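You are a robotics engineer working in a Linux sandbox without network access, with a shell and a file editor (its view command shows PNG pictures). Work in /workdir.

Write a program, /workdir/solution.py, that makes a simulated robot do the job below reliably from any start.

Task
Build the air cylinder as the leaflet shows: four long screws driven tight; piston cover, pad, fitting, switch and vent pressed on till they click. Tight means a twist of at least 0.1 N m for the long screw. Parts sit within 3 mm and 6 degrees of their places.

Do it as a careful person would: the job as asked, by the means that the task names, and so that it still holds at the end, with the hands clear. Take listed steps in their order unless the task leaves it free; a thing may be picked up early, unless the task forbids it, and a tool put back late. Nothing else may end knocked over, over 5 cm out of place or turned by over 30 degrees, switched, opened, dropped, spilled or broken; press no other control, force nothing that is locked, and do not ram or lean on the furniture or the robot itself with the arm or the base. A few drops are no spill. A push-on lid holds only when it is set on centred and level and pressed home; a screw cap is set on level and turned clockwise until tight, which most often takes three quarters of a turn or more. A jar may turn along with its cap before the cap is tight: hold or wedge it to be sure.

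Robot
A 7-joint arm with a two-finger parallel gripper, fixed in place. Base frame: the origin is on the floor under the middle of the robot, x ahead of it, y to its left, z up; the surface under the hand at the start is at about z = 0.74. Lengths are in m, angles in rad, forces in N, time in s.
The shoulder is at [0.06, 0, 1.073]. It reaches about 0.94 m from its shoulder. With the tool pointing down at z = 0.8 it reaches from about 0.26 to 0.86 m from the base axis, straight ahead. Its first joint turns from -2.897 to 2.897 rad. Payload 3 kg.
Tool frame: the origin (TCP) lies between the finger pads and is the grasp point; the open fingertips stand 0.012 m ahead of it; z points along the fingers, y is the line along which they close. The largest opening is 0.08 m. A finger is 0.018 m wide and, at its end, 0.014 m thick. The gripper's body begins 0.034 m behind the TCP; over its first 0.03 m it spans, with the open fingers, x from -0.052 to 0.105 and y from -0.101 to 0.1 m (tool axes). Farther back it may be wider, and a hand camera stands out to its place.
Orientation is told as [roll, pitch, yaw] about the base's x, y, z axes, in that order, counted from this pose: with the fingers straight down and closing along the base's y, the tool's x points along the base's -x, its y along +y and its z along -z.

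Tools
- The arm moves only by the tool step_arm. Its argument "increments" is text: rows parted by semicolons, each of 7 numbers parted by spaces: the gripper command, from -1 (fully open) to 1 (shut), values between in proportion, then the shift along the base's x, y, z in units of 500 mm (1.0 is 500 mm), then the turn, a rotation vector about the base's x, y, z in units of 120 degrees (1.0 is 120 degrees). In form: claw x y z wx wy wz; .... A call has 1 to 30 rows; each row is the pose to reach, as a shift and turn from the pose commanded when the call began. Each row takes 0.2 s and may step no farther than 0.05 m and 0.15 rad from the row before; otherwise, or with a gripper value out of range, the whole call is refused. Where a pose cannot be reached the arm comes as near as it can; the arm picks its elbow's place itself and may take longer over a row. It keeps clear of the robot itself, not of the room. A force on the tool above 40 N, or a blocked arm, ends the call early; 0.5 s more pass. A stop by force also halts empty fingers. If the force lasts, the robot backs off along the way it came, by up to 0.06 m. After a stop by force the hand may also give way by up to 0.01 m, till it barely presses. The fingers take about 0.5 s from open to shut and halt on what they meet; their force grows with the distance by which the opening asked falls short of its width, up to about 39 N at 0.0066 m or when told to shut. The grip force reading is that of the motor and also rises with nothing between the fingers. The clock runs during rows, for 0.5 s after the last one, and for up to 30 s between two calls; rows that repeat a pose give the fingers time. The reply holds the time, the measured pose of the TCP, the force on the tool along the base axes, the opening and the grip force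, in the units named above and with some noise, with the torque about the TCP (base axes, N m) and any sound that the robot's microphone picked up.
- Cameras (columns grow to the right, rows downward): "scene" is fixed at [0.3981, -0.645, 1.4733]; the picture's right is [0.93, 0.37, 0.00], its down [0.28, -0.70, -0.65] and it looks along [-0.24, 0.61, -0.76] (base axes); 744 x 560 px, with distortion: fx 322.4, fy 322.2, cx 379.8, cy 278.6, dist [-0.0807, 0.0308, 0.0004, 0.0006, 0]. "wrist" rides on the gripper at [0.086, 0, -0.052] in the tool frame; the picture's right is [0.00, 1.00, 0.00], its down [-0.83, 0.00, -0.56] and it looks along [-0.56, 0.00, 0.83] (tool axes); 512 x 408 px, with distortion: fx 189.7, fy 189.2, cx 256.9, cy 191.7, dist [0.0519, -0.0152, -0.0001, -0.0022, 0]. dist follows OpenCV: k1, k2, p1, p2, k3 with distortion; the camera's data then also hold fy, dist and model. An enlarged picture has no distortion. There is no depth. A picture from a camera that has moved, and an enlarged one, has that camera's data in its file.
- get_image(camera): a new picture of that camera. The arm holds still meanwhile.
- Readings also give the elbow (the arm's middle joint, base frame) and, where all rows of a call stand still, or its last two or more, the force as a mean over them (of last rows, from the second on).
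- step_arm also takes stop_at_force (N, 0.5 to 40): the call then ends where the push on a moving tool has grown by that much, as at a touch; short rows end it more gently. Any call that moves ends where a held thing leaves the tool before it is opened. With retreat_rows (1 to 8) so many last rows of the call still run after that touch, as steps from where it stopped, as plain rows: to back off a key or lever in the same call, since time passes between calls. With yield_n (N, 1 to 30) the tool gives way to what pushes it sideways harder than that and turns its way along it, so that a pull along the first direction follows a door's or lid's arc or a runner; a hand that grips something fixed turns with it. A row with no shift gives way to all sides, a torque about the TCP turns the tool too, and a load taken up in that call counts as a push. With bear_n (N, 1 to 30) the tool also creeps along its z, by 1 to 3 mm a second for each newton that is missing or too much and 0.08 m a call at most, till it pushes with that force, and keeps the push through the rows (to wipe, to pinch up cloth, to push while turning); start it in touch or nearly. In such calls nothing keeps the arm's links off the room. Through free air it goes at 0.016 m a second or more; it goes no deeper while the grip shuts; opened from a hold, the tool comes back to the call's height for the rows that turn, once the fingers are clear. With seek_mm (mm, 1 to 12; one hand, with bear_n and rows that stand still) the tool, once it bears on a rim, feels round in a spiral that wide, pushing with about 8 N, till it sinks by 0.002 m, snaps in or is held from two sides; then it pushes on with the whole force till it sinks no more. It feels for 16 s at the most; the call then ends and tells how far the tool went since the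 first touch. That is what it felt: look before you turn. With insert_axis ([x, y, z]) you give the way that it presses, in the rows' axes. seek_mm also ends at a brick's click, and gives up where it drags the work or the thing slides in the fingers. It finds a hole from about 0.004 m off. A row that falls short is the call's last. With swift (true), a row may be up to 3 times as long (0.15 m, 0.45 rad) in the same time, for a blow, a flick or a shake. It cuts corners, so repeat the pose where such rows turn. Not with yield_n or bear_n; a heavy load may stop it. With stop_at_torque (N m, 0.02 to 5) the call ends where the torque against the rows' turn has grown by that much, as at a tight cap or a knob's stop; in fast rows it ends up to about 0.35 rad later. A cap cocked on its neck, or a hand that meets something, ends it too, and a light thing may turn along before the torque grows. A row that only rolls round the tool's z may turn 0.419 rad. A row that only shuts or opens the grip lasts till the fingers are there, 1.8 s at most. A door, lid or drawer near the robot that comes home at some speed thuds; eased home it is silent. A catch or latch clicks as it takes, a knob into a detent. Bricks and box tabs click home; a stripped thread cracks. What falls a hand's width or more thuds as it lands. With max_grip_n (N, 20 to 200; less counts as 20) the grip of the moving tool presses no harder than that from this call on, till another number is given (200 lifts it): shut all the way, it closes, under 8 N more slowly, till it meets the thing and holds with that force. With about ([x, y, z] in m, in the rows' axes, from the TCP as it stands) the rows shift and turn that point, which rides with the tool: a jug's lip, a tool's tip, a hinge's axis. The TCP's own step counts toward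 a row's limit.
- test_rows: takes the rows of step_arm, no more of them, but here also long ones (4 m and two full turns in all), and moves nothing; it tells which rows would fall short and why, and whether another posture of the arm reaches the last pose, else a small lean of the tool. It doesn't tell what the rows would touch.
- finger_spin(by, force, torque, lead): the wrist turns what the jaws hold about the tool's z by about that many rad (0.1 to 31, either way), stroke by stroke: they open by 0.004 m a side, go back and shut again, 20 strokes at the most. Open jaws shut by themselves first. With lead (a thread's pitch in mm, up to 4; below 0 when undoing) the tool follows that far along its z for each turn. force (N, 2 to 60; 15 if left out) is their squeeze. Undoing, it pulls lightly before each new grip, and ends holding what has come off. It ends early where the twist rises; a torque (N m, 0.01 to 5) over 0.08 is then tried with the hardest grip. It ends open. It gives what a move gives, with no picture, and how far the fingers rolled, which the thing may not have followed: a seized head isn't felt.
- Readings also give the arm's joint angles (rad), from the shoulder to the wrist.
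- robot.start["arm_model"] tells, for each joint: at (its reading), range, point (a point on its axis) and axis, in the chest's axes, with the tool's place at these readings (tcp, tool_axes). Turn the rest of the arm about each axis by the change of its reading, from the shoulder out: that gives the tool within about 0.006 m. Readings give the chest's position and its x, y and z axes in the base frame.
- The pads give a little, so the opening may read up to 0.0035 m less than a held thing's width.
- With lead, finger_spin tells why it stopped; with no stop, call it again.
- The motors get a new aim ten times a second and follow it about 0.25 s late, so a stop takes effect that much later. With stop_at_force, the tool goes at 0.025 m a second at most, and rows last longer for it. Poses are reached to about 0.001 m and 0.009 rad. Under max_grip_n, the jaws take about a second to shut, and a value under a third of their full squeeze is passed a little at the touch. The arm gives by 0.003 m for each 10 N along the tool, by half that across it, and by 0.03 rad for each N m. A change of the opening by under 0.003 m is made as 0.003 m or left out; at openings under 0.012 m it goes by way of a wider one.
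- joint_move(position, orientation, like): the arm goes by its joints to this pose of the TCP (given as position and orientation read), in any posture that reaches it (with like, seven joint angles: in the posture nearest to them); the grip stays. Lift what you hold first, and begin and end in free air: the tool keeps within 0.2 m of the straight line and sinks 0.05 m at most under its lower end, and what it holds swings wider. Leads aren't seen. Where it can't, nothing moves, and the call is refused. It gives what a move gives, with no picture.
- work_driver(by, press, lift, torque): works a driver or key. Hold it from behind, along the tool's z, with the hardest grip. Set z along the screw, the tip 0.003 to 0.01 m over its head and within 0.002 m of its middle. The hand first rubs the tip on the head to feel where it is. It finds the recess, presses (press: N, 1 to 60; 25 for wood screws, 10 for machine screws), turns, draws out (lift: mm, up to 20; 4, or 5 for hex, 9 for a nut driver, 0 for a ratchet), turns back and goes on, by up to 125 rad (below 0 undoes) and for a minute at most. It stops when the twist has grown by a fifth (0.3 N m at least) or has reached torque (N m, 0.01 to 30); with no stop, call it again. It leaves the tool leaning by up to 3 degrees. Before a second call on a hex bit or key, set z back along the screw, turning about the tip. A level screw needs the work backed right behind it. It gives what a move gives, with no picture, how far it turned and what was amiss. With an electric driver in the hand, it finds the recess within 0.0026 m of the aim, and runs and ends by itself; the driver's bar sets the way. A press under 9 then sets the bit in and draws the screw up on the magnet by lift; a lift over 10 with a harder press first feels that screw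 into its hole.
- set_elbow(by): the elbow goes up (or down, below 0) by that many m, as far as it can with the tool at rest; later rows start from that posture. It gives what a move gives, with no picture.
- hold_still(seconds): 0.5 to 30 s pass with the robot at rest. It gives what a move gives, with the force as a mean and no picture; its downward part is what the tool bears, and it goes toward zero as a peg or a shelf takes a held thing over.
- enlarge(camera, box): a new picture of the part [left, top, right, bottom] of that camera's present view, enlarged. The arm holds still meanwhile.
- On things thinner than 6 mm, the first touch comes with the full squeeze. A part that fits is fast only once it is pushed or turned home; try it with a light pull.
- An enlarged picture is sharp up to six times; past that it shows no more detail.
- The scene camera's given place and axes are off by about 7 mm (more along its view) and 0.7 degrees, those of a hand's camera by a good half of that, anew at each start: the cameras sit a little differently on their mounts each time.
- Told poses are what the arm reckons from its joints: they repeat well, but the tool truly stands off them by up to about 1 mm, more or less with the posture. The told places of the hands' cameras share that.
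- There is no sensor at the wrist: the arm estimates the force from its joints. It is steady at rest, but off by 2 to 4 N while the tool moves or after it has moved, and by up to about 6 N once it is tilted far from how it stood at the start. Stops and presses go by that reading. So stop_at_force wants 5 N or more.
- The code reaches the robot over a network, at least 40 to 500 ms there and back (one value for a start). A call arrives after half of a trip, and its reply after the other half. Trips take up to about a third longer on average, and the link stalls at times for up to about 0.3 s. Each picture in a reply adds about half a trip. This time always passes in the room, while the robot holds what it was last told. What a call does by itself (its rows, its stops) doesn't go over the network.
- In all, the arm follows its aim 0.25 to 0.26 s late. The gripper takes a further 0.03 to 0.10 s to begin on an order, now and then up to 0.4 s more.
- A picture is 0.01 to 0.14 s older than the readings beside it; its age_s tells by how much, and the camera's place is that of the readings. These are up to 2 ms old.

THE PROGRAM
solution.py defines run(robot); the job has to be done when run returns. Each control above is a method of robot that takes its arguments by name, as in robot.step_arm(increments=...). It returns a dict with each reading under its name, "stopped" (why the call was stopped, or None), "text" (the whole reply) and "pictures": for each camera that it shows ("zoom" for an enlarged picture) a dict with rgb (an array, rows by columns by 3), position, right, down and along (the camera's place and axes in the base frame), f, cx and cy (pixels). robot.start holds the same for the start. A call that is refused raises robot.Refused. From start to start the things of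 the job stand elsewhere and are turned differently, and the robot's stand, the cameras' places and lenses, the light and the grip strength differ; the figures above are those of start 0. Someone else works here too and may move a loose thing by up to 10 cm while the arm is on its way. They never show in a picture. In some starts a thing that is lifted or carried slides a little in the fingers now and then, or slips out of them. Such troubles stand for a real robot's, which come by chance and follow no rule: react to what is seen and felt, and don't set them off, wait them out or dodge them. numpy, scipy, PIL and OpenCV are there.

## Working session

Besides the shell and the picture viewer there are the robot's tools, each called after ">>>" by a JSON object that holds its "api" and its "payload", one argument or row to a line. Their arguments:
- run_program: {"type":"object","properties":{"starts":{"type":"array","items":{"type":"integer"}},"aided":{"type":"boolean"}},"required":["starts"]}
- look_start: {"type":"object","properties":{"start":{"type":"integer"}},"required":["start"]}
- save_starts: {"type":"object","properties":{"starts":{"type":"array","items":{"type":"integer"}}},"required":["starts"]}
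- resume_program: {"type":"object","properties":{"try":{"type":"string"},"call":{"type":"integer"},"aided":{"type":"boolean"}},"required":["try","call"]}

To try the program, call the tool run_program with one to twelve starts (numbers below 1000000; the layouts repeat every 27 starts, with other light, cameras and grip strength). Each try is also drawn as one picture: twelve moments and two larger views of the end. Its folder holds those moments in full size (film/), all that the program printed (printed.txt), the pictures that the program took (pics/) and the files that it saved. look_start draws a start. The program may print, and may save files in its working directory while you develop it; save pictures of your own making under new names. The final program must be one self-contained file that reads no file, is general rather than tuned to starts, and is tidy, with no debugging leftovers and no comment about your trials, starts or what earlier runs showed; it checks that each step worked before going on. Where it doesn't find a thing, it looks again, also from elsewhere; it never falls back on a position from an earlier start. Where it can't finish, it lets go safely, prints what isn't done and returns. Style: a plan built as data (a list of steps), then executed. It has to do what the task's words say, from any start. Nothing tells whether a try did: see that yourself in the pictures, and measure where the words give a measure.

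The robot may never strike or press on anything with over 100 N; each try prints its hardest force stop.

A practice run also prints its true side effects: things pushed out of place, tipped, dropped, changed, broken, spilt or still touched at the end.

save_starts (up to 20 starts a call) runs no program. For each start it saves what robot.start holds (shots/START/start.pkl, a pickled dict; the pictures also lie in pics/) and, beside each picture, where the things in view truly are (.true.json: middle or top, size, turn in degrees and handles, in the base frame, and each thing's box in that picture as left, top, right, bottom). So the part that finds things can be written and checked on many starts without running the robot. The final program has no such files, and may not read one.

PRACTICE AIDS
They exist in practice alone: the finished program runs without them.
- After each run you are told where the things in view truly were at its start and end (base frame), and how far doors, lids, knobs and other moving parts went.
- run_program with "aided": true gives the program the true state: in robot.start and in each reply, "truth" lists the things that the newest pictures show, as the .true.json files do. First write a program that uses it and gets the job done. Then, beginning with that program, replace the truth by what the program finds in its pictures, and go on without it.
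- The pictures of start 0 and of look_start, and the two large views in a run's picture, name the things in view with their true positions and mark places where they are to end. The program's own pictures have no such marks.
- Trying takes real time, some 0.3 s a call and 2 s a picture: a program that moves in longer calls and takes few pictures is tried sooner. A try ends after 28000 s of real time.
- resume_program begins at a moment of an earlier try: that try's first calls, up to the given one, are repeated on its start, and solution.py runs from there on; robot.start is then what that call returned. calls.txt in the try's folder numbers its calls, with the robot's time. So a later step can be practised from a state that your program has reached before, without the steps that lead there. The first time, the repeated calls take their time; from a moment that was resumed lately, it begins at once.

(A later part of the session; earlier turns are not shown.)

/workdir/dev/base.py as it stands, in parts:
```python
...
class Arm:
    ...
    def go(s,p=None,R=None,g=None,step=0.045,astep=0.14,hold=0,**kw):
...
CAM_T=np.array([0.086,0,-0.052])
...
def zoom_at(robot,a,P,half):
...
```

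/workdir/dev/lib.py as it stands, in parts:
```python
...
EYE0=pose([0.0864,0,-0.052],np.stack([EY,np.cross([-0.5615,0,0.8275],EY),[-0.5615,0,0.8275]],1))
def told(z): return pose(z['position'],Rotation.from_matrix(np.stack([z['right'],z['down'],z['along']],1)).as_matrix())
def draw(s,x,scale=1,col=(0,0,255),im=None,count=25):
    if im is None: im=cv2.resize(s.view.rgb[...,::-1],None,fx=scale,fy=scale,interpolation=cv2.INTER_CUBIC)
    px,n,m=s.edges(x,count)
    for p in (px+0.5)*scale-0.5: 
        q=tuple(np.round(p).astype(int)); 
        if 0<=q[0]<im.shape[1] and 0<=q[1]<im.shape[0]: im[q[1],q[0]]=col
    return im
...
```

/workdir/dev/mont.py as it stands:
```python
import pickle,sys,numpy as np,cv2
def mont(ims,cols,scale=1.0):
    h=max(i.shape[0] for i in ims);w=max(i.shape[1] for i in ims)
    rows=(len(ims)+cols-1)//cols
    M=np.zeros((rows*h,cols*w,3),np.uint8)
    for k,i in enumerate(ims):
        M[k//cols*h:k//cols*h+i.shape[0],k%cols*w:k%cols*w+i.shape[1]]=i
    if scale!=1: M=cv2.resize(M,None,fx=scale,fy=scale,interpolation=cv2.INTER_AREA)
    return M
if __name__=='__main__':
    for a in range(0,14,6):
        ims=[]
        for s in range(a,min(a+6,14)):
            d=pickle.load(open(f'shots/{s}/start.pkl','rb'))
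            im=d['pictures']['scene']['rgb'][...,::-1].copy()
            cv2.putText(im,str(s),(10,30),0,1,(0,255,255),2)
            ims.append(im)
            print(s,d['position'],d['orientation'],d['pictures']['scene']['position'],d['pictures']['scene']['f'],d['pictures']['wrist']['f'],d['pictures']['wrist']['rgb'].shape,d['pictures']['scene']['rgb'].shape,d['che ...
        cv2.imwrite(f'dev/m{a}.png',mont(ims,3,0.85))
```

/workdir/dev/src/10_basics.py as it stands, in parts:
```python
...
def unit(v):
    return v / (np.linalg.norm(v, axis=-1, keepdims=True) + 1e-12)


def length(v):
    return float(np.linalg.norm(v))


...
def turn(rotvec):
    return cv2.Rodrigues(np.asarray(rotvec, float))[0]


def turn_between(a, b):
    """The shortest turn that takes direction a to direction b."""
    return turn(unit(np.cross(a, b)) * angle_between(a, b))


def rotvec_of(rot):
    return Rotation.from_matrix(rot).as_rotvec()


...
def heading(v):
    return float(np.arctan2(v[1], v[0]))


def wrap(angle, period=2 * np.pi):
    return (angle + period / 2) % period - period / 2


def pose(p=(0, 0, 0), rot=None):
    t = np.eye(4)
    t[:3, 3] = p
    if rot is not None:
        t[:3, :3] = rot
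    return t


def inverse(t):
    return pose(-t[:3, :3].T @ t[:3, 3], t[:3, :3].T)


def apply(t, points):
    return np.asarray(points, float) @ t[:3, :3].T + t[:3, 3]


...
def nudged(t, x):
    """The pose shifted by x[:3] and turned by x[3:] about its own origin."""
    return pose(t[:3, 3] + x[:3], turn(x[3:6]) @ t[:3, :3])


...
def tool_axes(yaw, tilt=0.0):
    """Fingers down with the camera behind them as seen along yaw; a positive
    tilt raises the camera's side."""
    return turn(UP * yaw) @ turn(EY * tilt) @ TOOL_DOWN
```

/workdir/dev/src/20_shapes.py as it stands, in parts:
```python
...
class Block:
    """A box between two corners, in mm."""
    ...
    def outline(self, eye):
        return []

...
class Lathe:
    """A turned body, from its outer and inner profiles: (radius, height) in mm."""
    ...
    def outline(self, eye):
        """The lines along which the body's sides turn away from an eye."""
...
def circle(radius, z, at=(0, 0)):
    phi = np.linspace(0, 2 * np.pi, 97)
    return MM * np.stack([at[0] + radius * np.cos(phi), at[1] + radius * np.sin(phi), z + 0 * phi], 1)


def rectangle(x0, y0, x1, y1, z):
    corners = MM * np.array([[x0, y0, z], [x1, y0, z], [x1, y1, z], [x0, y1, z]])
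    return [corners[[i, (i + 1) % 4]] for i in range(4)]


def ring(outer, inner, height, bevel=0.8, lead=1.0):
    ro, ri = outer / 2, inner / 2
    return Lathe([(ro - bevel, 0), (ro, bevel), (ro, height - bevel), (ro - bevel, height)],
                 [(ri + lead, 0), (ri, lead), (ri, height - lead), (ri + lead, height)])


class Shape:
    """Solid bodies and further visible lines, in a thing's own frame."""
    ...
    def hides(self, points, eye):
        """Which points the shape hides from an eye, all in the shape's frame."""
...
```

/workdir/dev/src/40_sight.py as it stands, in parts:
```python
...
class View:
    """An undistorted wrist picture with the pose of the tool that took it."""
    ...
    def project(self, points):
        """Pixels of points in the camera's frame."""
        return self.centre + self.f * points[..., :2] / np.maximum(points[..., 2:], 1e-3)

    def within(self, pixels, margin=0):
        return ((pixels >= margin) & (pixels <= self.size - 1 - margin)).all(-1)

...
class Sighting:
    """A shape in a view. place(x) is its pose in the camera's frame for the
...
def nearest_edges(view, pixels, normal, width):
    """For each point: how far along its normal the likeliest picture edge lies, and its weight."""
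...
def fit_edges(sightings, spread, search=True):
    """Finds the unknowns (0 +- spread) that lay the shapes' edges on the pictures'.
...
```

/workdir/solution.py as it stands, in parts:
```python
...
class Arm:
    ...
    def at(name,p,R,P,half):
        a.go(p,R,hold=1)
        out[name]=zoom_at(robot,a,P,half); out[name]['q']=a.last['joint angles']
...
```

View /workdir/dev/show.png

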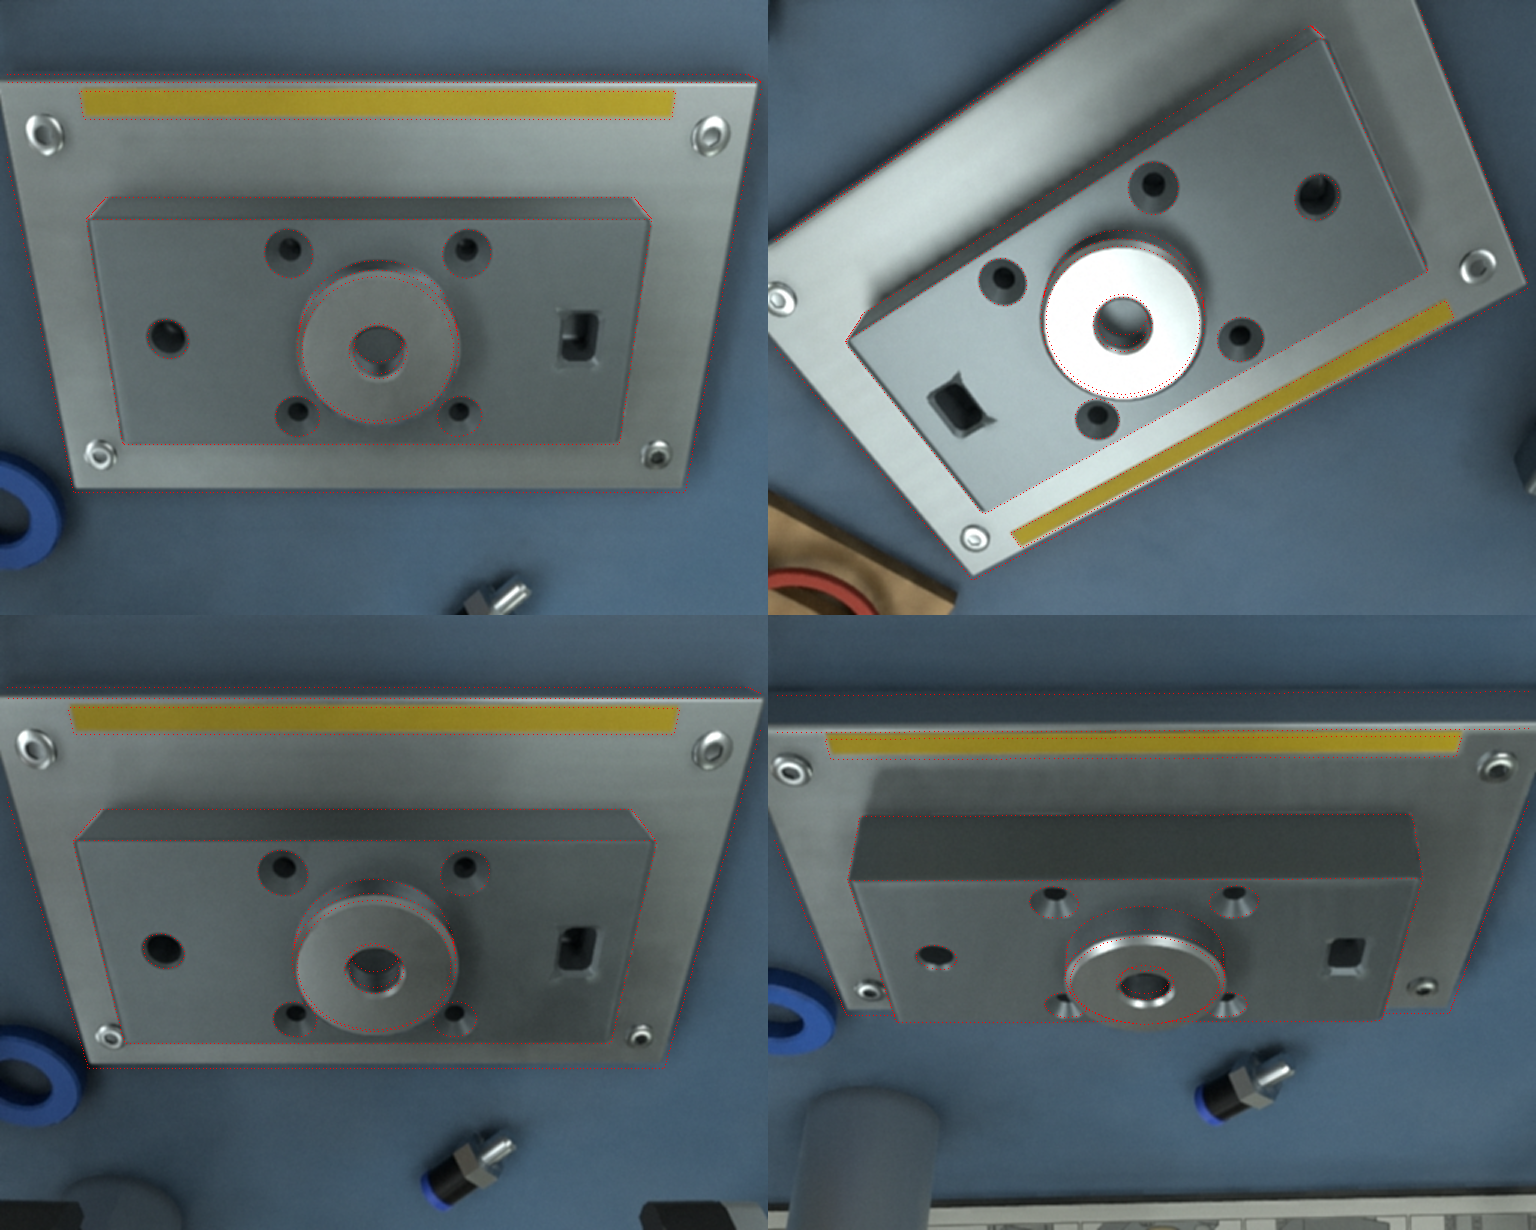

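```bash
cd /workdir; cat >> dev/lib.py <<'E'
Lathe_skin,Block_skin=Lathe.skin,Block.skin
def fit_dims(build,dims,items,widths=(4,3,2,1.5,1.2,1,1),prior=3.0,verbose=True,fixed=()):
    """items: list of (view, place(y)->pose in camera, screens); y shared unknown vector with spread"""
    (items,spread)=items; names=[n for n in dims if n not in fixed]; dims=dict(dims); d0=dict(dims); spread=np.array(spread,float); y=np.zeros(len(spread))
    def mk(dd):
        Lathe.skin=lambda s,st:Lathe_skin(s,0.02); Block.skin=lambda s,st:Block_skin(s,0.05)
        try: return build(**dd)
        finally: Lathe.skin,Block.skin=Lathe_skin,Block_skin
    def pts(shape,eye,counts=None,step=0.0006):
        L=shape.lines+[l for so in shape.solids for l in so.outline(eye)]; P=[];W=[];C=[]
        if counts is not None and len(counts)!=len(L): return None
        for k,l in enumerate(L):
            run=np.r_[0,np.cumsum(np.linalg.norm(np.diff(l,axis=0),axis=1))]+1e-12*np.arange(len(l))
            c=counts[k] if counts else max(2,min(80,round(run[-1]/step))); at=(np.arange(c)+.5)/c*run[-1]
            P.append(np.stack([np.interp(at,run,l[:,j]) for j in range(3)],1)); W.append(unit(np.diff(l,axis=0))[np.clip(np.searchsorted(run,at)-1,0,len(l)-2)]); C.append(c)
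        return np.vstack(P),np.vstack(W),C
    for width in widths:
        shape=mk(dims); alts=[mk({**dims,n:dims[n]+0.01}) for n in names]
        A=[];b=[];w=[]
        for v,place,screens in items:
            t=place(y); eye=inverse(t)[:3,3]; P,W,C=pts(shape,eye)
            ok=~shape.hides(P,eye)&v.within(v.project(apply(t,P)),5)
            for sh,wh in screens: ok&=~sh.hides(apply(inverse(wh)@t,P),inverse(wh)[:3,3])
            if ok.sum()<3: continue
            px=v.project(apply(t,P[ok])); n=unit(v.project(apply(t,P[ok]+W[ok]*1e-4))-px)[:,::-1]*[1,-1]
            o,wt=nearest_edges(v,px,n,width)
            cols=[]
            for a in alts:
                q=pts(a,eye,C); cols.append(((v.project(apply(t,q[0][ok]))-px)*n).sum(1)/0.01*prior if q else 0*o)
            cols+=[((v.project(apply(place(y+1e-5*e),P[ok]))-px)*n).sum(1)/1e-5*s for e,s in zip(np.eye(len(y)),spread)]
            A.append(np.stack(cols,1));b.append(o);w.append(wt)
        A=np.vstack(A);b=np.concatenate(b);w=np.concatenate(w); st=np.zeros(A.shape[1])
        cur=np.r_[[(dims[n]-d0[n])/prior for n in names],y/spread]
        for _ in range(4):
            tr=w/(1+((b-A@st)/width)**2)**2; Hm=(A.T*tr*.1)@A+np.eye(len(st)); st=np.linalg.solve(Hm,(A.T*tr*.1)@b-cur)
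        for k,n in enumerate(names): dims[n]+=st[k]*prior
        y=y+st[len(names):]*spread
    sd=np.sqrt(np.diag(np.linalg.inv(Hm)))
    if verbose: print('sup %.2f'%tr.mean(),' '.join(f'{n}={dims[n]:.2f}({sd[k]*prior:.2f})' for k,n in enumerate(names)),'| y',np.round(y[:12]*1000,2))
    shape=build(**dims)
    return dims,y,[Sighting(v,shape,lambda x,p=place:p(y),sc) for v,place,sc in items]
def show(S,cols=3,scale=1.0,f='dev/show.png'):
    cv2.imwrite('/workdir/'+f,mont([draw(s,np.zeros(1),scale,count=60) for s in S],cols))
E
cat > dev/cal2.py <<'E'
from lib import *
H=34
def fixture(PH,px,py,b0,b1,by,br,bh,bc,hr,hc,sx,s0,s1,hx,cr,port,pr): return Shape(Block((-px,-py,0),(px,py,PH)),Block((b0,-by,PH),(b1,by,H)),Lathe([(br,H),(br,H+bh-bc),(br-bc,H+bh)],[(hr,H),(hr,H+bh-hc),(hr+hc,H+bh)]),
  lines=rectangle(-sx,s0,sx,s1,PH+0.2)+[circle(cr,H,(x,y)) for x in(-hx,hx) for y in (-hx,hx)]+[circle(pr,H,(port,0))])
d=pickle.load(open('runs/010_start4/close.pkl','rb'))
keys=['f0.19_0','f0.19_-1.57','f0.19_1.57','f0.19_2.6','f0.1_0','low','tp','tm','hi']
F=nudged(pose([0.469,0.353,0.736],turn(UP*(0.78-np.pi/2))),np.array([1.9178,2.9362,3.6518,0,0,8.3179])*MM); eye=nudged(EYE0,np.array([2.9664,3.22,-3.2688,1.4721,0.708,-5.1804])*MM)
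V=[View(d[k],told(d[k])@inverse(EYE0),0.08) for k in keys]
dims=dict(PH=12,px=90,py=55,b0=-63.5,b1=67.5,by=29,br=19.7,bh=10,bc=1.5,hr=6.2,hc=1,sx=70,s0=-53,s1=-47.3,hx=21,cr=5.7,port=52,pr=5)
items=[(v,lambda y,v=v,i=i:inverse(v.tool@nudged(eye,y[6:12]))@nudged(nudged(F,y[:6]),np.r_[y[12+3*i:15+3*i],0,0,0]),[]) for i,v in enumerate(V)]
dims,y,S=fit_dims(fixture,dims,(items,[.003]*3+[.001,.001,.005]+[.003]*3+[.005]*3+[.0001]*27))
print(nudged(F,y[:6])[:3,3],nudged(eye,y[6:12])[:3,3],y[12:].reshape(-1,3)*1000)
eye=nudged(eye,y[6:12]); pickle.dump((eye,nudged(F,y[:6])),open('dev/eye4.pkl','wb'))
d.update({'o_'+k:v for k,v in pickle.load(open('runs/007_start4/close.pkl','rb')).items()})
def part(keys,build,dims,T,spread,**kw):
    V=[View(d[k],told(d[k])@inverse(EYE0),0.08) for k in keys]
    S=[Sighting(v,build(**dims),lambda x,v=v:inverse(v.tool@eye)@nudged(T,x)) for v in V]
    x,sup=fit_edges(S,spread); T2=nudged(T,x)
    dims,y,S=fit_dims(build,dims,([(v,lambda y,v=v:inverse(v.tool@eye)@nudged(T2,y),[]) for v in V],spread),**kw)
    print('   ',keys[0],nudged(T2,y)[:3,3],rotvec_of(nudged(T2,y)[:3,:3])/DEG); return S
R=lambda od,id,h,b,l:Shape(ring(od,id,h,b,l))
sp=[.002,.002,.001,1e-4,1e-4,1e-4]
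S=part(['seal0','seal1'],R,dict(od=39,id=21,h=8,b=.8,l=1),pose([.6,.322,.74]),sp)
S+=part(['cover0','cover1'],R,dict(od=37,id=17,h=8,b=.8,l=1),pose([.362,.628,.74]),sp)
sp[2]=.0002
S+=part(['bumper0'],R,dict(od=30,id=17,h=8,b=.8,l=1),pose([.35,.72,.74]),sp,fixed=('h',))
S+=part(['o_magnet'],R,dict(od=37,id=21,h=8,b=.8,l=1),pose([.231,.431,.74]),sp)
S+=part(['wiper0'],R,dict(od=26,id=17,h=8,b=.8,l=1),pose([.719,.3,.74]),sp,fixed=('h','od'))
S+=part(['pad0','pad1','o_pad'],lambda r,h,b,c:Shape(Lathe([(r,0),(r,h-c),(r-b,h)])),dict(r=18,h=23,b=2.5,c=2.5),pose([.577,.051,.74]),sp)
S+=part(['bush0','bush1','o_bush'],lambda r,h,f,R,i,l:Shape(Lathe([(r,0),(r,h-f),(R,h-f),(R,h-.5),(R-.5,h)],[(i,0),(i,h-l),(i+l,h)])),dict(r=11,h=21,f=5,R=15,i=8.3,l=.8),pose([.672,-.024,.74]),sp)
show(S,5,0.7)
E
python3 dev/cal2.py
```

```text
sup 0.68 PH=11.71(0.10) px=89.75(0.09) py=54.77(0.06) b0=-63.04(0.09) b1=67.50(0.08) by=28.83(0.04) br=19.80(0.04) bh=9.99(0.09) bc=1.50(0.06) hr=6.05(0.05) hc=1.03(0.06) sx=70.02(0.13) s0=-53.00(0.07) s1=-47.39(0.07) hx=21.06(0.03) cr=5.67(0.03) port=52.18(0.11) pr=5.12(0.07) | y [-0.05  0.07  0.63  0.05 -0.59 -1.49 -0.18 -0.49 -0.21 -1.94  0.12 -0.21]
[0.4709 0.356  0.7403] [ 0.0892  0.0027 -0.0555] [[ 0.0994  0.1016  0.0809]
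 [-0.0572 -0.1309 -0.012 ]
 [ 0.0117 -0.1224 -0.0501]
 [ 0.0497  0.0826  0.0009]
 [-0.0263 -0.0676 -0.0265]
 [ 0.0355  0.0539  0.0352]
 [ 0.0517 -0.0737 -0.0038]
 [-0.1696  0.1557 -0.0244]
 [ 0.005   0.001   0.0005]]
sup 0.66 od=39.36(0.11) id=20.69(0.11) h=7.91(0.24) b=1.00(0.08) l=1.03(0.08) | y [ 0.02  0.03  0.08  0.   -0.   -0.  ]
    seal0 [0.6009 0.3205 0.7401] [-0. -0.  0.]
sup 0.71 od=37.25(0.11) id=16.58(0.12) h=7.47(0.24) b=0.05(0.08) l=1.02(0.10) | y [ 0.06  0.17 -0.41 -0.   -0.   -0.  ]
    cover0 [0.3626 0.6265 0.7402] [ 0. -0. -0.]
sup 0.70 od=30.22(0.16) id=16.63(0.16) b=0.17(0.14) l=1.09(0.11) | y [ 0.   -0.01 -0.    0.   -0.    0.  ]
    bumper0 [0.3508 0.719  0.74  ] [ 0. -0.  0.]
sup 0.88 od=37.17(0.12) id=20.80(0.09) h=7.82(0.28) b=0.99(0.07) l=1.02(0.07) | y [ 0.09  0.09  0.   -0.   -0.    0.  ]
    o_magnet [0.2318 0.4299 0.7399] [-0.  0.  0.]
sup 0.58 id=16.41(0.24) b=0.06(0.13) l=1.09(0.17) | y [-0.03  0.15 -0.    0.   -0.    0.  ]
    wiper0 [0.7201 0.2993 0.74  ] [0. 0. 0.]
sup 0.70 r=17.97(0.04) h=23.56(0.27) b=2.91(0.07) c=3.30(0.21) | y [ 0.08  0.08 -0.01  0.   -0.    0.  ]
    pad0 [0.5778 0.0498 0.7397] [ 0.0001 -0.0001  0.    ]
sup 0.49 r=10.76(0.14) h=20.90(0.22) f=3.92(0.40) R=15.06(0.05) i=8.32(0.06) l=0.01(0.08) | y [-0.09 -0.05  0.04  0.   -0.    0.  ]
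    bush0 [ 0.6723 -0.0253  0.7402] [ 0.     -0.0001 -0.    ]
```

View /workdir/dev/show.png

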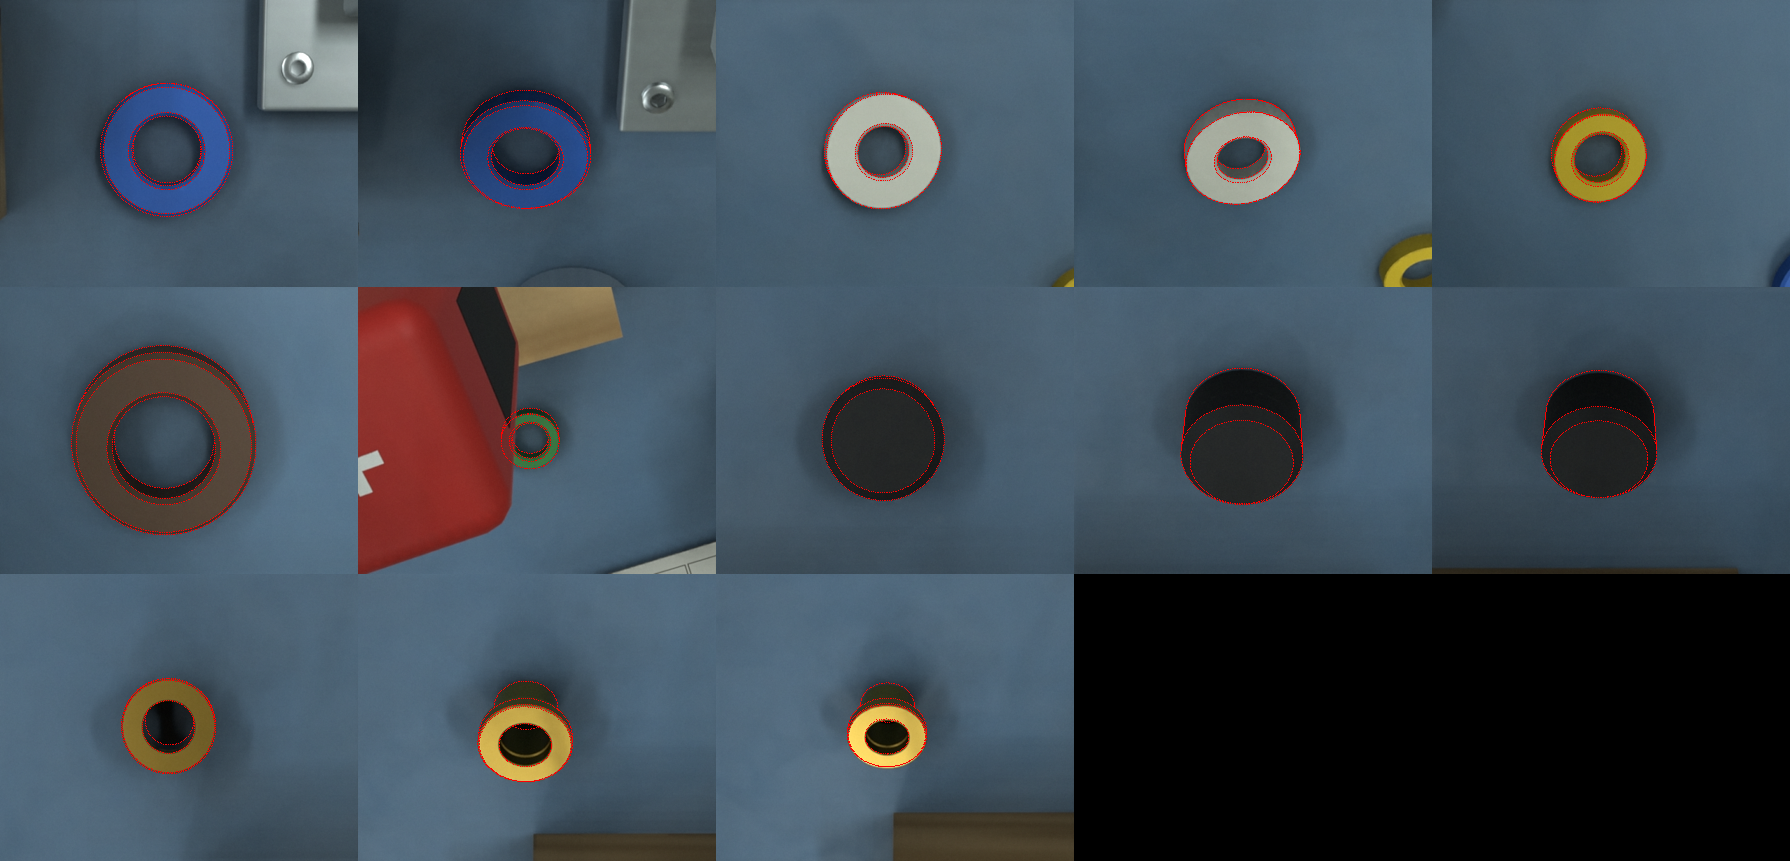

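```bash
cd /workdir; cat > dev/cal3.py <<'E'
from lib import *
eye,F=pickle.load(open('dev/eye4.pkl','rb'))
d=pickle.load(open('runs/010_start4/close.pkl','rb'))
d.update({'o_'+k:v for k,v in pickle.load(open('runs/007_start4/close.pkl','rb')).items()})
def part(keys,build,dims,T,spread,**kw):
    V=[View(d[k],told(d[k])@inverse(EYE0),0.08) for k in keys]
    S=[Sighting(v,build(**dims),lambda x,v=v:inverse(v.tool@eye)@nudged(T,x)) for v in V]
    x,sup=fit_edges(S,spread); T2=nudged(T,x)
    dims,y,S=fit_dims(build,dims,([(v,lambda y,v=v:inverse(v.tool@eye)@nudged(T2,y),[]) for v in V],spread),**kw)
    T3=nudged(T2,y)
    print('   ',keys[0],T3[:3,3],'z',T3[:3,2],'yaw',heading(T3[:3,0])/DEG); return S
def Y(p,yaw=0): return pose(np.array(p)+[0.0008,-0.0012,0],turn(UP*yaw*DEG))
if __name__=='__main__':
    sp=[.001,.001,.0002,1e-4,1e-4,1e-4]
    S=part(['o_rod'],lambda s,sr,f,fr,h,hr,r,t,tr,top:Shape(Lathe([(sr-1,0),(sr,1),(sr,s),(fr,s),(fr,f),(hr,f),(hr,h-1),(hr-1,h),(r,h),(r,t-1),(r-1,t),(tr,t),(tr,top-1),(tr-1,top)])),dict(s=8,sr=5.8,f=13,fr=18.5,h=37,hr=10,r=8,t=142,tr=5,top=156),Y([.427,.562,.74]),sp,fixed=('s','sr'))
    S+=part(['o_barrel'],lambda r,i,h,b,l:Shape(Lathe([(r,0),(r,h-b),(r-b,h)],[(i,0),(i,h-l),(i+l,h)])),dict(r=24,i=20,h=100,b=.5,l=1),Y([.642,.386,.74]),sp)
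    S+=part(['o_spring'],lambda r,i,h:Shape(Lathe([(r,0),(r,h)],[(i,0),(i,h)])),dict(r=13,i=11,h=40),Y([.067,.602,.74]),sp)
    S+=part(['o_gasket','o_gasket2'],lambda r,i,h:Shape(Lathe([(r,0),(r,h)],[(i,0),(i,h)])),dict(r=25,i=20.5,h=4),Y([.338,.429,.756]),[.001,.001,.001,1e-4,1e-4,1e-4])
    S+=part(['o_switch2','o_switch'],lambda a,b,h:Shape(Block((-a,-b,12),(a,b,h))),dict(a=6,b=8,h=54),Y([.301,.524,.748],-53),[.001,.001,.0002,1e-4,1e-4,.02])
    def cap(a,y0,y1,t,hx,hr,cr,vy,vr): return Shape(Block((-a,y0,0),(a,y1,t)),lines=[circle(hr,t,(x,y)) for x in(-hx,hx) for y in(-hx,hx)]+[circle(cr,t),circle(vr,t,(0,vy))])
    S+=part(['cap0','cap1','o_cap'],cap,dict(a=29,y0=-29,y1=60,t=16,hx=21,hr=4,cr=12,vy=48,vr=5),nudged(Y([.485+.0155,.201,.747],88),np.array([0,0,0,0,-.14,0])),[.002,.002,.002,.05,.05,.03])
    def lying(p,a): return pose(p,np.stack([np.cross(UP,[np.cos(a),np.sin(a),0]),UP,[np.cos(a),np.sin(a),0]],1))
    def vent(sr,s,hr,h,r,r2,t,b): return Shape(Lathe([(sr-1,0),(sr,1),(sr,s),(hr,s),(hr,h),(r,h),(r2,t-b),(r2-b,t)]))
    a=0.78-0.57
    S+=part(['o_vent'],vent,dict(sr=3.9,s=11,hr=9.8,h=17,r=8.5,r2=7.5,t=44,b=2),lying(np.array([.1888,.5358,.7485])-.022*np.array([np.cos(a),np.sin(a),0]),a),[.001,.001,.0003,.01,.01,.05])
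    def fit(sr,s,hr,h,r,c,t,r2): return Shape(Lathe([(sr-1,0),(sr,1),(sr,s),(hr,s),(hr,h),(r,h),(r,c),(r2,c),(r2,t)]))
    a=0.78-0.72
    S+=part(['o_fitting','o_fix3'],fit,dict(sr=3.9,s=11,hr=9,h=17,r=7.5,c=34,t=38,r2=7.5),lying(np.array([.5218,.4538,.748])-.019*np.array([np.cos(a),np.sin(a),0]),a),[.001,.001,.0003,.01,.01,.05])
    show(S,4,0.9)
E
python3 dev/cal3.py
```

```text
sup 0.59 f=13.13(0.56) fr=18.59(0.20) h=37.86(0.53) hr=10.07(0.13) r=7.93(0.11) t=142.36(0.36) tr=5.01(0.15) top=155.03(0.35) | y [ 0.01  0.08  0.   -0.   -0.   -0.  ]
    o_rod [0.4276 0.562  0.74  ] z [-0.  0.  1.] yaw -1.2352702462704592e-07
sup 0.68 r=23.96(0.11) i=20.16(0.11) h=99.59(0.63) b=0.12(0.14) l=1.17(0.15) | y [ 0.04  0.08  0.   -0.   -0.   -0.  ]
    o_barrel [0.643  0.3851 0.74  ] z [-0.  0.  1.] yaw -8.375951012682777e-07
sup 0.32 r=12.85(0.11) i=11.15(0.11) h=39.90(0.78) | y [-0.13  0.09 -0.   -0.   -0.    0.  ]
    o_spring [0.0666 0.5998 0.7399] z [-0. -0.  1.] yaw -1.4287485188729015e-07
sup 0.65 r=24.88(0.06) i=20.13(0.06) h=2.89(0.26) | y [-0.17 -0.15  1.22 -0.    0.    0.  ]
    o_gasket [0.3384 0.4285 0.7567] z [0. 0. 1.] yaw 5.031850948192344e-07
sup 0.65 a=5.86(0.05) b=7.57(0.09) h=53.26(0.30) | y [ 0.07 -0.01 -0.   -0.   -0.   -7.38]
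    o_switch2 [0.302  0.5233 0.748 ] z [-0.  0.  1.] yaw -53.02838856396176
sup 0.57 a=28.58(0.08) y0=-28.20(0.12) y1=59.41(0.09) t=17.43(0.41) hx=21.10(0.06) hr=3.88(0.05) cr=12.18(0.07) vy=46.65(0.16) vr=4.83(0.11) | y [-0.17 -0.16 -0.06 13.9  -7.64 -2.86]
    cap0 [0.5011 0.1997 0.7497] z [-0.1259  0.0579  0.9904] yaw 88.42630463560144
sup 0.56 sr=3.95(0.08) s=10.88(0.13) hr=9.84(0.09) h=17.07(0.13) r=8.49(0.10) r2=7.39(0.11) t=44.00(3.00) b=2.00(3.00) | y [ 0.11  0.05 -0.   -0.25  1.29 -1.56]
    o_vent [0.1685 0.5323 0.7485] z [ 0.9822  0.1878 -0.0061] yaw 100.82740814060188
sup 0.45 sr=3.90(0.14) s=11.67(0.20) hr=9.24(0.18) h=17.85(0.36) r=7.25(0.10) c=33.67(0.18) t=37.48(0.21) r2=7.61(0.19) | y [ 0.33  0.01  0.17  0.2  -3.06 -0.11]
    o_fitting [0.5023 0.4531 0.7483] z [0.998  0.0639 0.0034] yaw 93.66212532968261
```

View /workdir/dev/show.png

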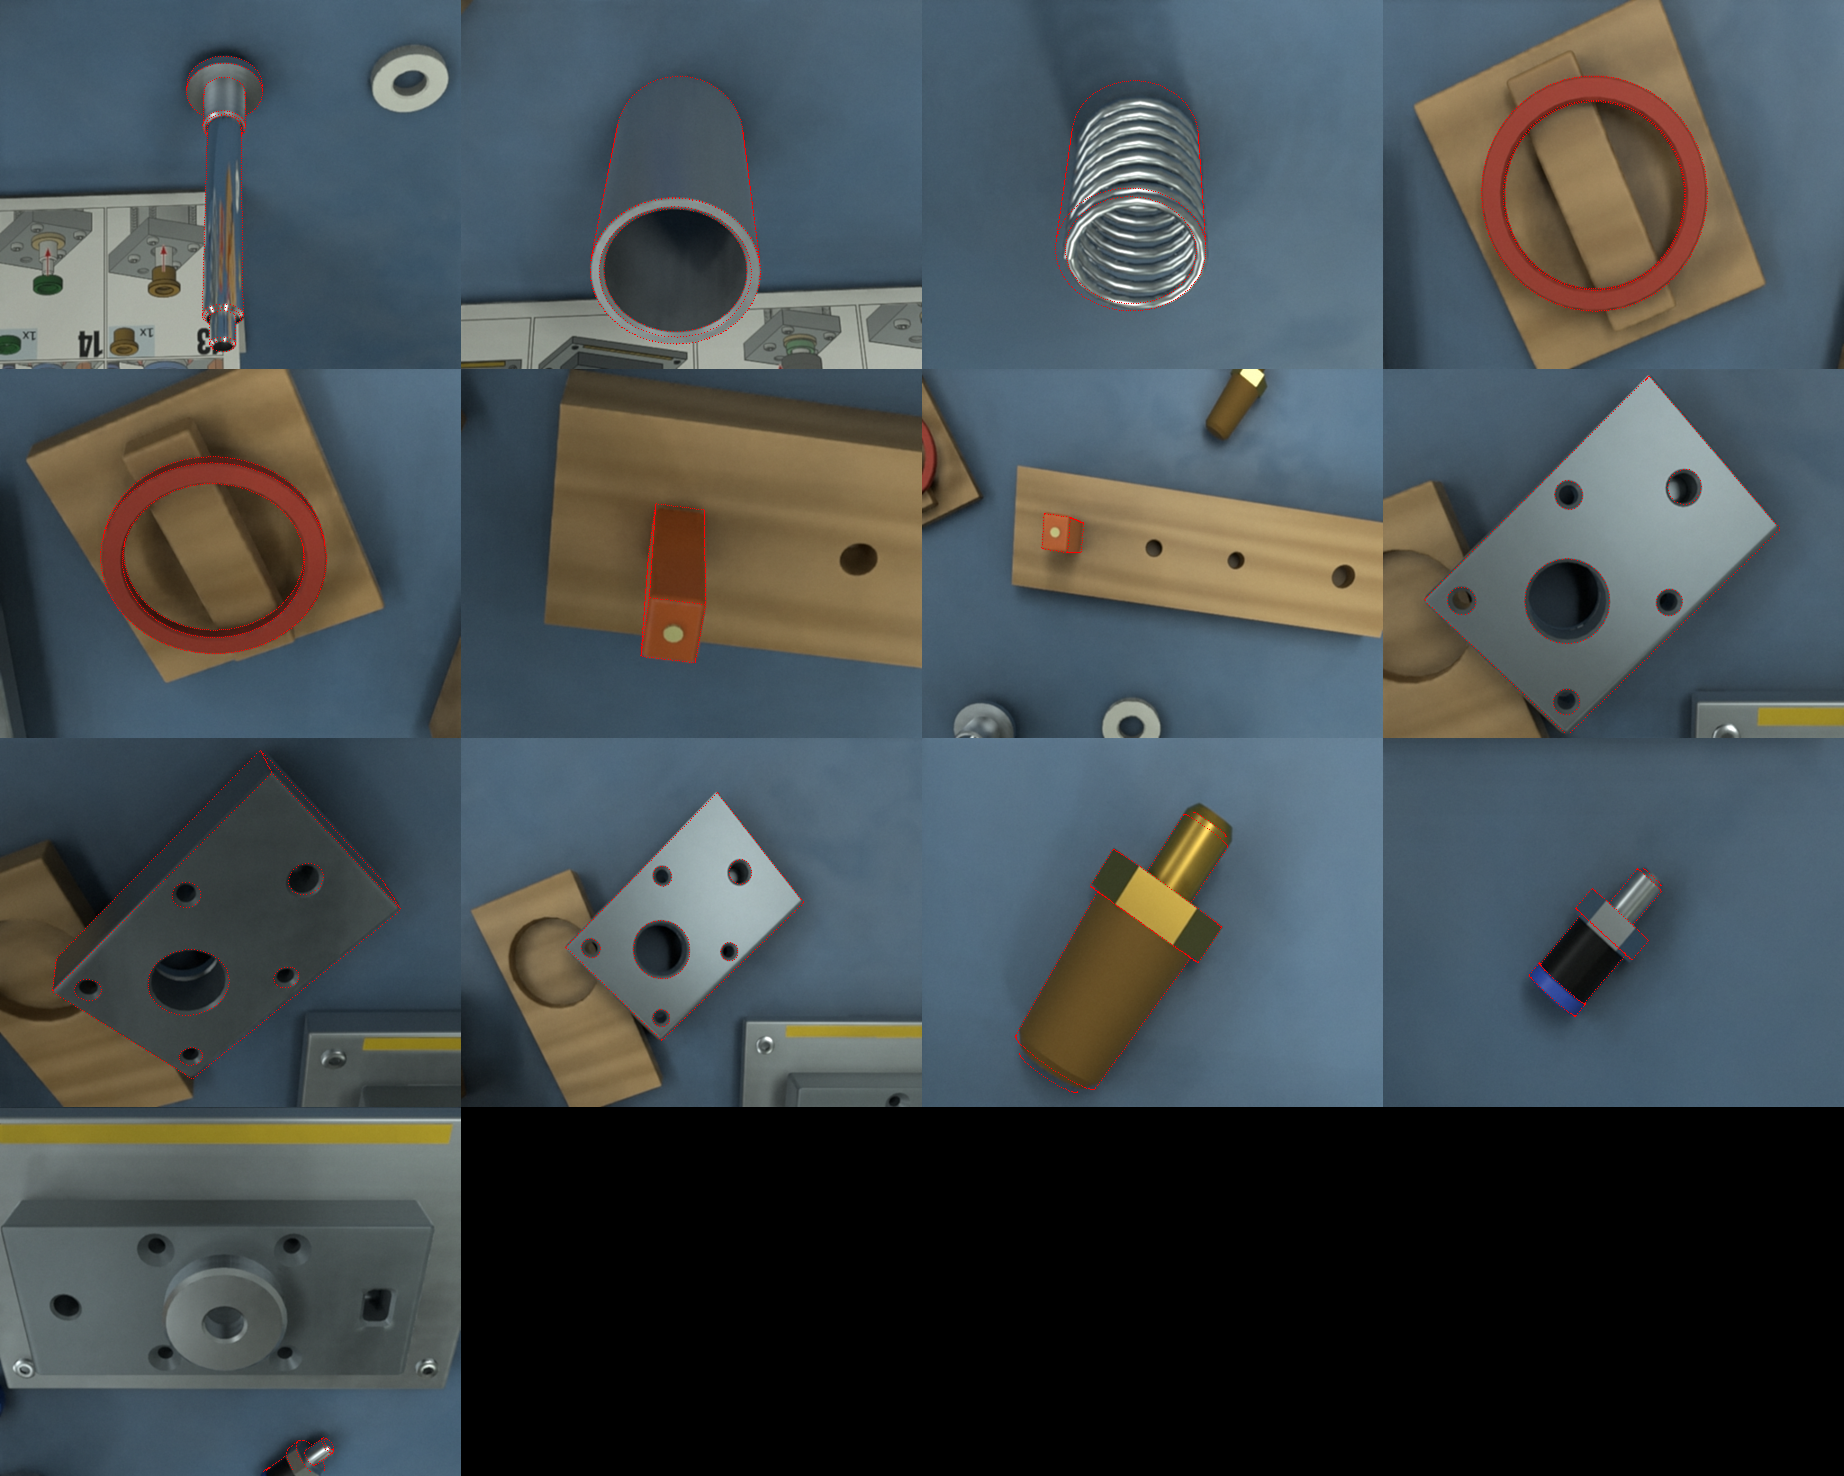

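```bash
cd /workdir
cat > dev/src/50_arm.py <<'E'

# ---------------------------------------------------------------- the arm

class Chain:
    """The arm's kinematics."""

    def __init__(self, start):
        model = start["arm_model"]
        chest = pose(start["chest position"], np.array(start["chest axes"]).T)
        self.at = np.array(model["at"])
        self.low, self.high = np.array(model["range"]).T + [[0.04], [-0.04]]
        self.low[3] = 0.55
        self.points = apply(chest, model["point"])
        self.axes = unit(np.array(model["axis"]) @ chest[:3, :3].T)
        self.tool = chest @ pose(model["tcp"], Rotation.from_matrix(np.array(model["tool_axes"]).T).as_matrix())
        self.shoulder = self.points[0]

    def forward(self, q):
        """The tool's pose, and each joint's point and axis."""
        rot, shift = np.eye(3), np.zeros(3)
        points, axes = np.empty((7, 3)), np.empty((7, 3))
        for k in range(7):
            points[k], axes[k] = rot @ self.points[k] + shift, rot @ self.axes[k]
            rot = rot @ turn(self.axes[k] * (q[k] - self.at[k]))
            shift = points[k] - rot @ self.points[k]
        return pose(shift, rot) @ self.tool, points, axes

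    def strain(self, q):
        """How awkward a posture is: joints near their ends, the elbow or wrist swung out."""
        share = (2 * q - self.low - self.high) / (self.high - self.low)
        return (share ** 8).sum(-1) + 0.15 * q[..., 2] ** 2 + 0.03 * q[..., 4] ** 2

    def solve(self, goal, q, relax=False):
        """The posture near q with the tool at goal, or None. With relax it eases the strain, too."""
        q = np.array(q, float)
        for k in range(50):
            tool, points, axes = self.forward(q)
            error = np.r_[goal[:3, 3] - tool[:3, 3], 0.3 * rotvec_of(goal[:3, :3] @ tool[:3, :3].T)]
            easing = relax and k < 25
            if length(error) < 2e-4 and not easing:
                return q
            jacobian = np.hstack([np.cross(axes, tool[:3, 3] - points), 0.3 * axes]).T
            pull = -0.3 * (self.strain(q + 1e-4 * np.eye(7)) - self.strain(q)) / 1e-4 if easing else np.zeros(7)
            for _ in range(2):
                step = pull + jacobian.T @ np.linalg.solve(jacobian @ jacobian.T + 1e-4 * np.eye(6),
                                                           error - jacobian @ pull)
                stuck = ((q <= self.low) & (step < 0)) | ((q >= self.high) & (step > 0))
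                if not stuck.any():
                    break
                jacobian[:, stuck], pull[stuck] = 0, 0
            q = np.clip(q + step / max(1, np.abs(step).max() / 0.4), self.low, self.high)
        return None

    def postures(self, goal):
        """Postures with the tool at goal, the easiest first."""
        if length(goal[:3, 3] - 0.21 * goal[:3, 2] - self.shoulder) > 0.81:
            return []
        found = []
        for roll in (0.0,) if goal[2, 2] < -0.9 else (0.0, -1.4, 1.4):
            seed = np.array([heading(goal[:3, 3] - 0.2 * goal[:3, 2] - self.shoulder), 0.3, 0, 1.9, roll, 1.0, 0])
            tool = self.forward(seed)[0]
            across = tool[:3, :3].T @ turn_between(goal[:3, 2], tool[:3, 2]) @ goal[:3, 0]
            middle = (self.low[6] + self.high[6]) / 2
            seed[6] = np.clip(middle + wrap(heading(across) - middle), self.low[6], self.high[6])
            q = self.solve(goal, seed, relax=True)
            if q is not None and all(length(q - other) > 0.3 for other in found):
                found.append(q)
        return sorted(found, key=self.strain)

E
cat > dev/e2.py <<'E'
import pickle
def T_of(r): return pose(r['position'],Rotation.from_euler('xyz',r['orientation']).as_matrix()@TOOL_DOWN)
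def run(robot):
    ch=Chain(robot.start); out={}
    eye,F=pickle.load(open('/workdir/dev/eye4.pkl','rb'))
    a=Arm(robot)
    def jump(T,k=0):
        qs=ch.postures(T); q=qs[k]; c0=a.last['clock']
        r=robot.joint_move(position=list(map(float,T[:3,3])),orientation=list(map(float,Rotation.from_matrix(T[:3,:3]@TOOL_DOWN).as_euler('xyz'))),like=list(map(float,q)))
        print('jump dt %.1f'%(r['clock']-c0),'dq %.2f'%np.abs(q-a.last['joint angles']).max(),np.round(q,2),np.round(np.array(r['joint angles'])-q,2),np.round((T_of(r)[:3,3]-T[:3,3])*1000,1),r['stopped'],np.round(r['ft_force'],1))
        a.last=r; a.p=T[:3,3].copy(); a.R=T[:3,:3].copy(); return r
    yaw=heading(F[:3,1])
    print(jump(pose(F[:3,3]+[0,0,0.3],tool_axes(yaw)))['text'][-300:])
    L=[]
    for k in range(3):
        z=robot.enlarge(camera='wrist',box=[120,235,390,330])['pictures']['zoom']; L.append(np.r_[z['position'],z['along'],z['right']]); print(z['rgb'].shape,z['f'])
    print(np.round((np.array(L)-L[0])*1000,1))
    L=[]
    for k in range(4):
        r=robot.hold_still(seconds=0.5); L.append(np.r_[r['position'],r['orientation']])
    print(np.round((np.array(L)-L[0])*1000,1))
    def fing(n,g,box):
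        a.go(g=g,hold=2); z=dict(robot.enlarge(camera='wrist',box=box)['pictures']['zoom']); z['w']=a.last['gripper_width']; out[n]=z
    fing('fo',-1,[130,235,385,340]); fing('fl',-1,[125,240,215,312]); fing('fr',-1,[295,240,385,312]); fing('fm',0.5,[206,240,306,320]); fing('fc',1,[206,240,306,320])
    def view(n,P,d,yw,t,half):
        R=tool_axes(yw,t); al=R@np.array([-np.sin(0.42),0,np.cos(0.42)]); jump(pose(np.array(P)-al*d-R@CAM_T,R)); out[n]=zoom_at(robot,a,P,half)
    view('d0',[0.75,0.21,0.86],0.36,yaw,-0.15,0.13)
    view('d1',[0.75,0.21,0.86],0.36,yaw-1.2,-0.3,0.13)
    view('d2',[0.72,0.16,0.84],0.40,yaw-0.6,0.15,0.14)
    view('s0',[0.67,0.10,0.82],0.33,yaw-0.8,0.0,0.09)
    out['s1']=zoom_at(robot,a,[0.658,0.113,0.88],0.01)
    view('l0',[0.68,0.62,0.88],0.5,yaw,-0.4,0.25)
    view('l1',[0.68,0.62,0.88],0.55,yaw-0.9,-0.3,0.25)
    view('r0',[0.26,0.56,0.76],0.40,yaw,0.3,0.09)
    view('r1',[0.29,0.50,0.76],0.38,yaw+0.8,-0.2,0.11)
    view('h0',[0.53,0.18,0.75],0.35,yaw-0.8,-0.1,0.07)
    for dy in (-0.8,0.8):
        T=pose(F[:3,3]+[0,0,0.30],tool_axes(yaw+np.pi+dy,78*DEG))
        print([np.round(q,2) for q in ch.postures(T)])
        jump(T); q=np.array(a.last['joint angles'])
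        a.go(a.p+[0,0,-0.1]); print(' pred',np.round(ch.solve(pose(a.p,a.R),q),2),a.last['joint angles'],a.last['ft_force'])
        a.go(hold=15); print(' hold',a.last['joint angles'],a.last['ft_force'])
        out[f'hz{dy}']=zoom_at(robot,a,F[:3,3]+[0,0,0.034],0.06)
        a.go(a.p+[0,0,0.15])
    pickle.dump(out,open('close.pkl','wb'))
E
cat dev/src/*.py dev/base.py dev/e2.py > solution.py
```

```text
(no output)
```

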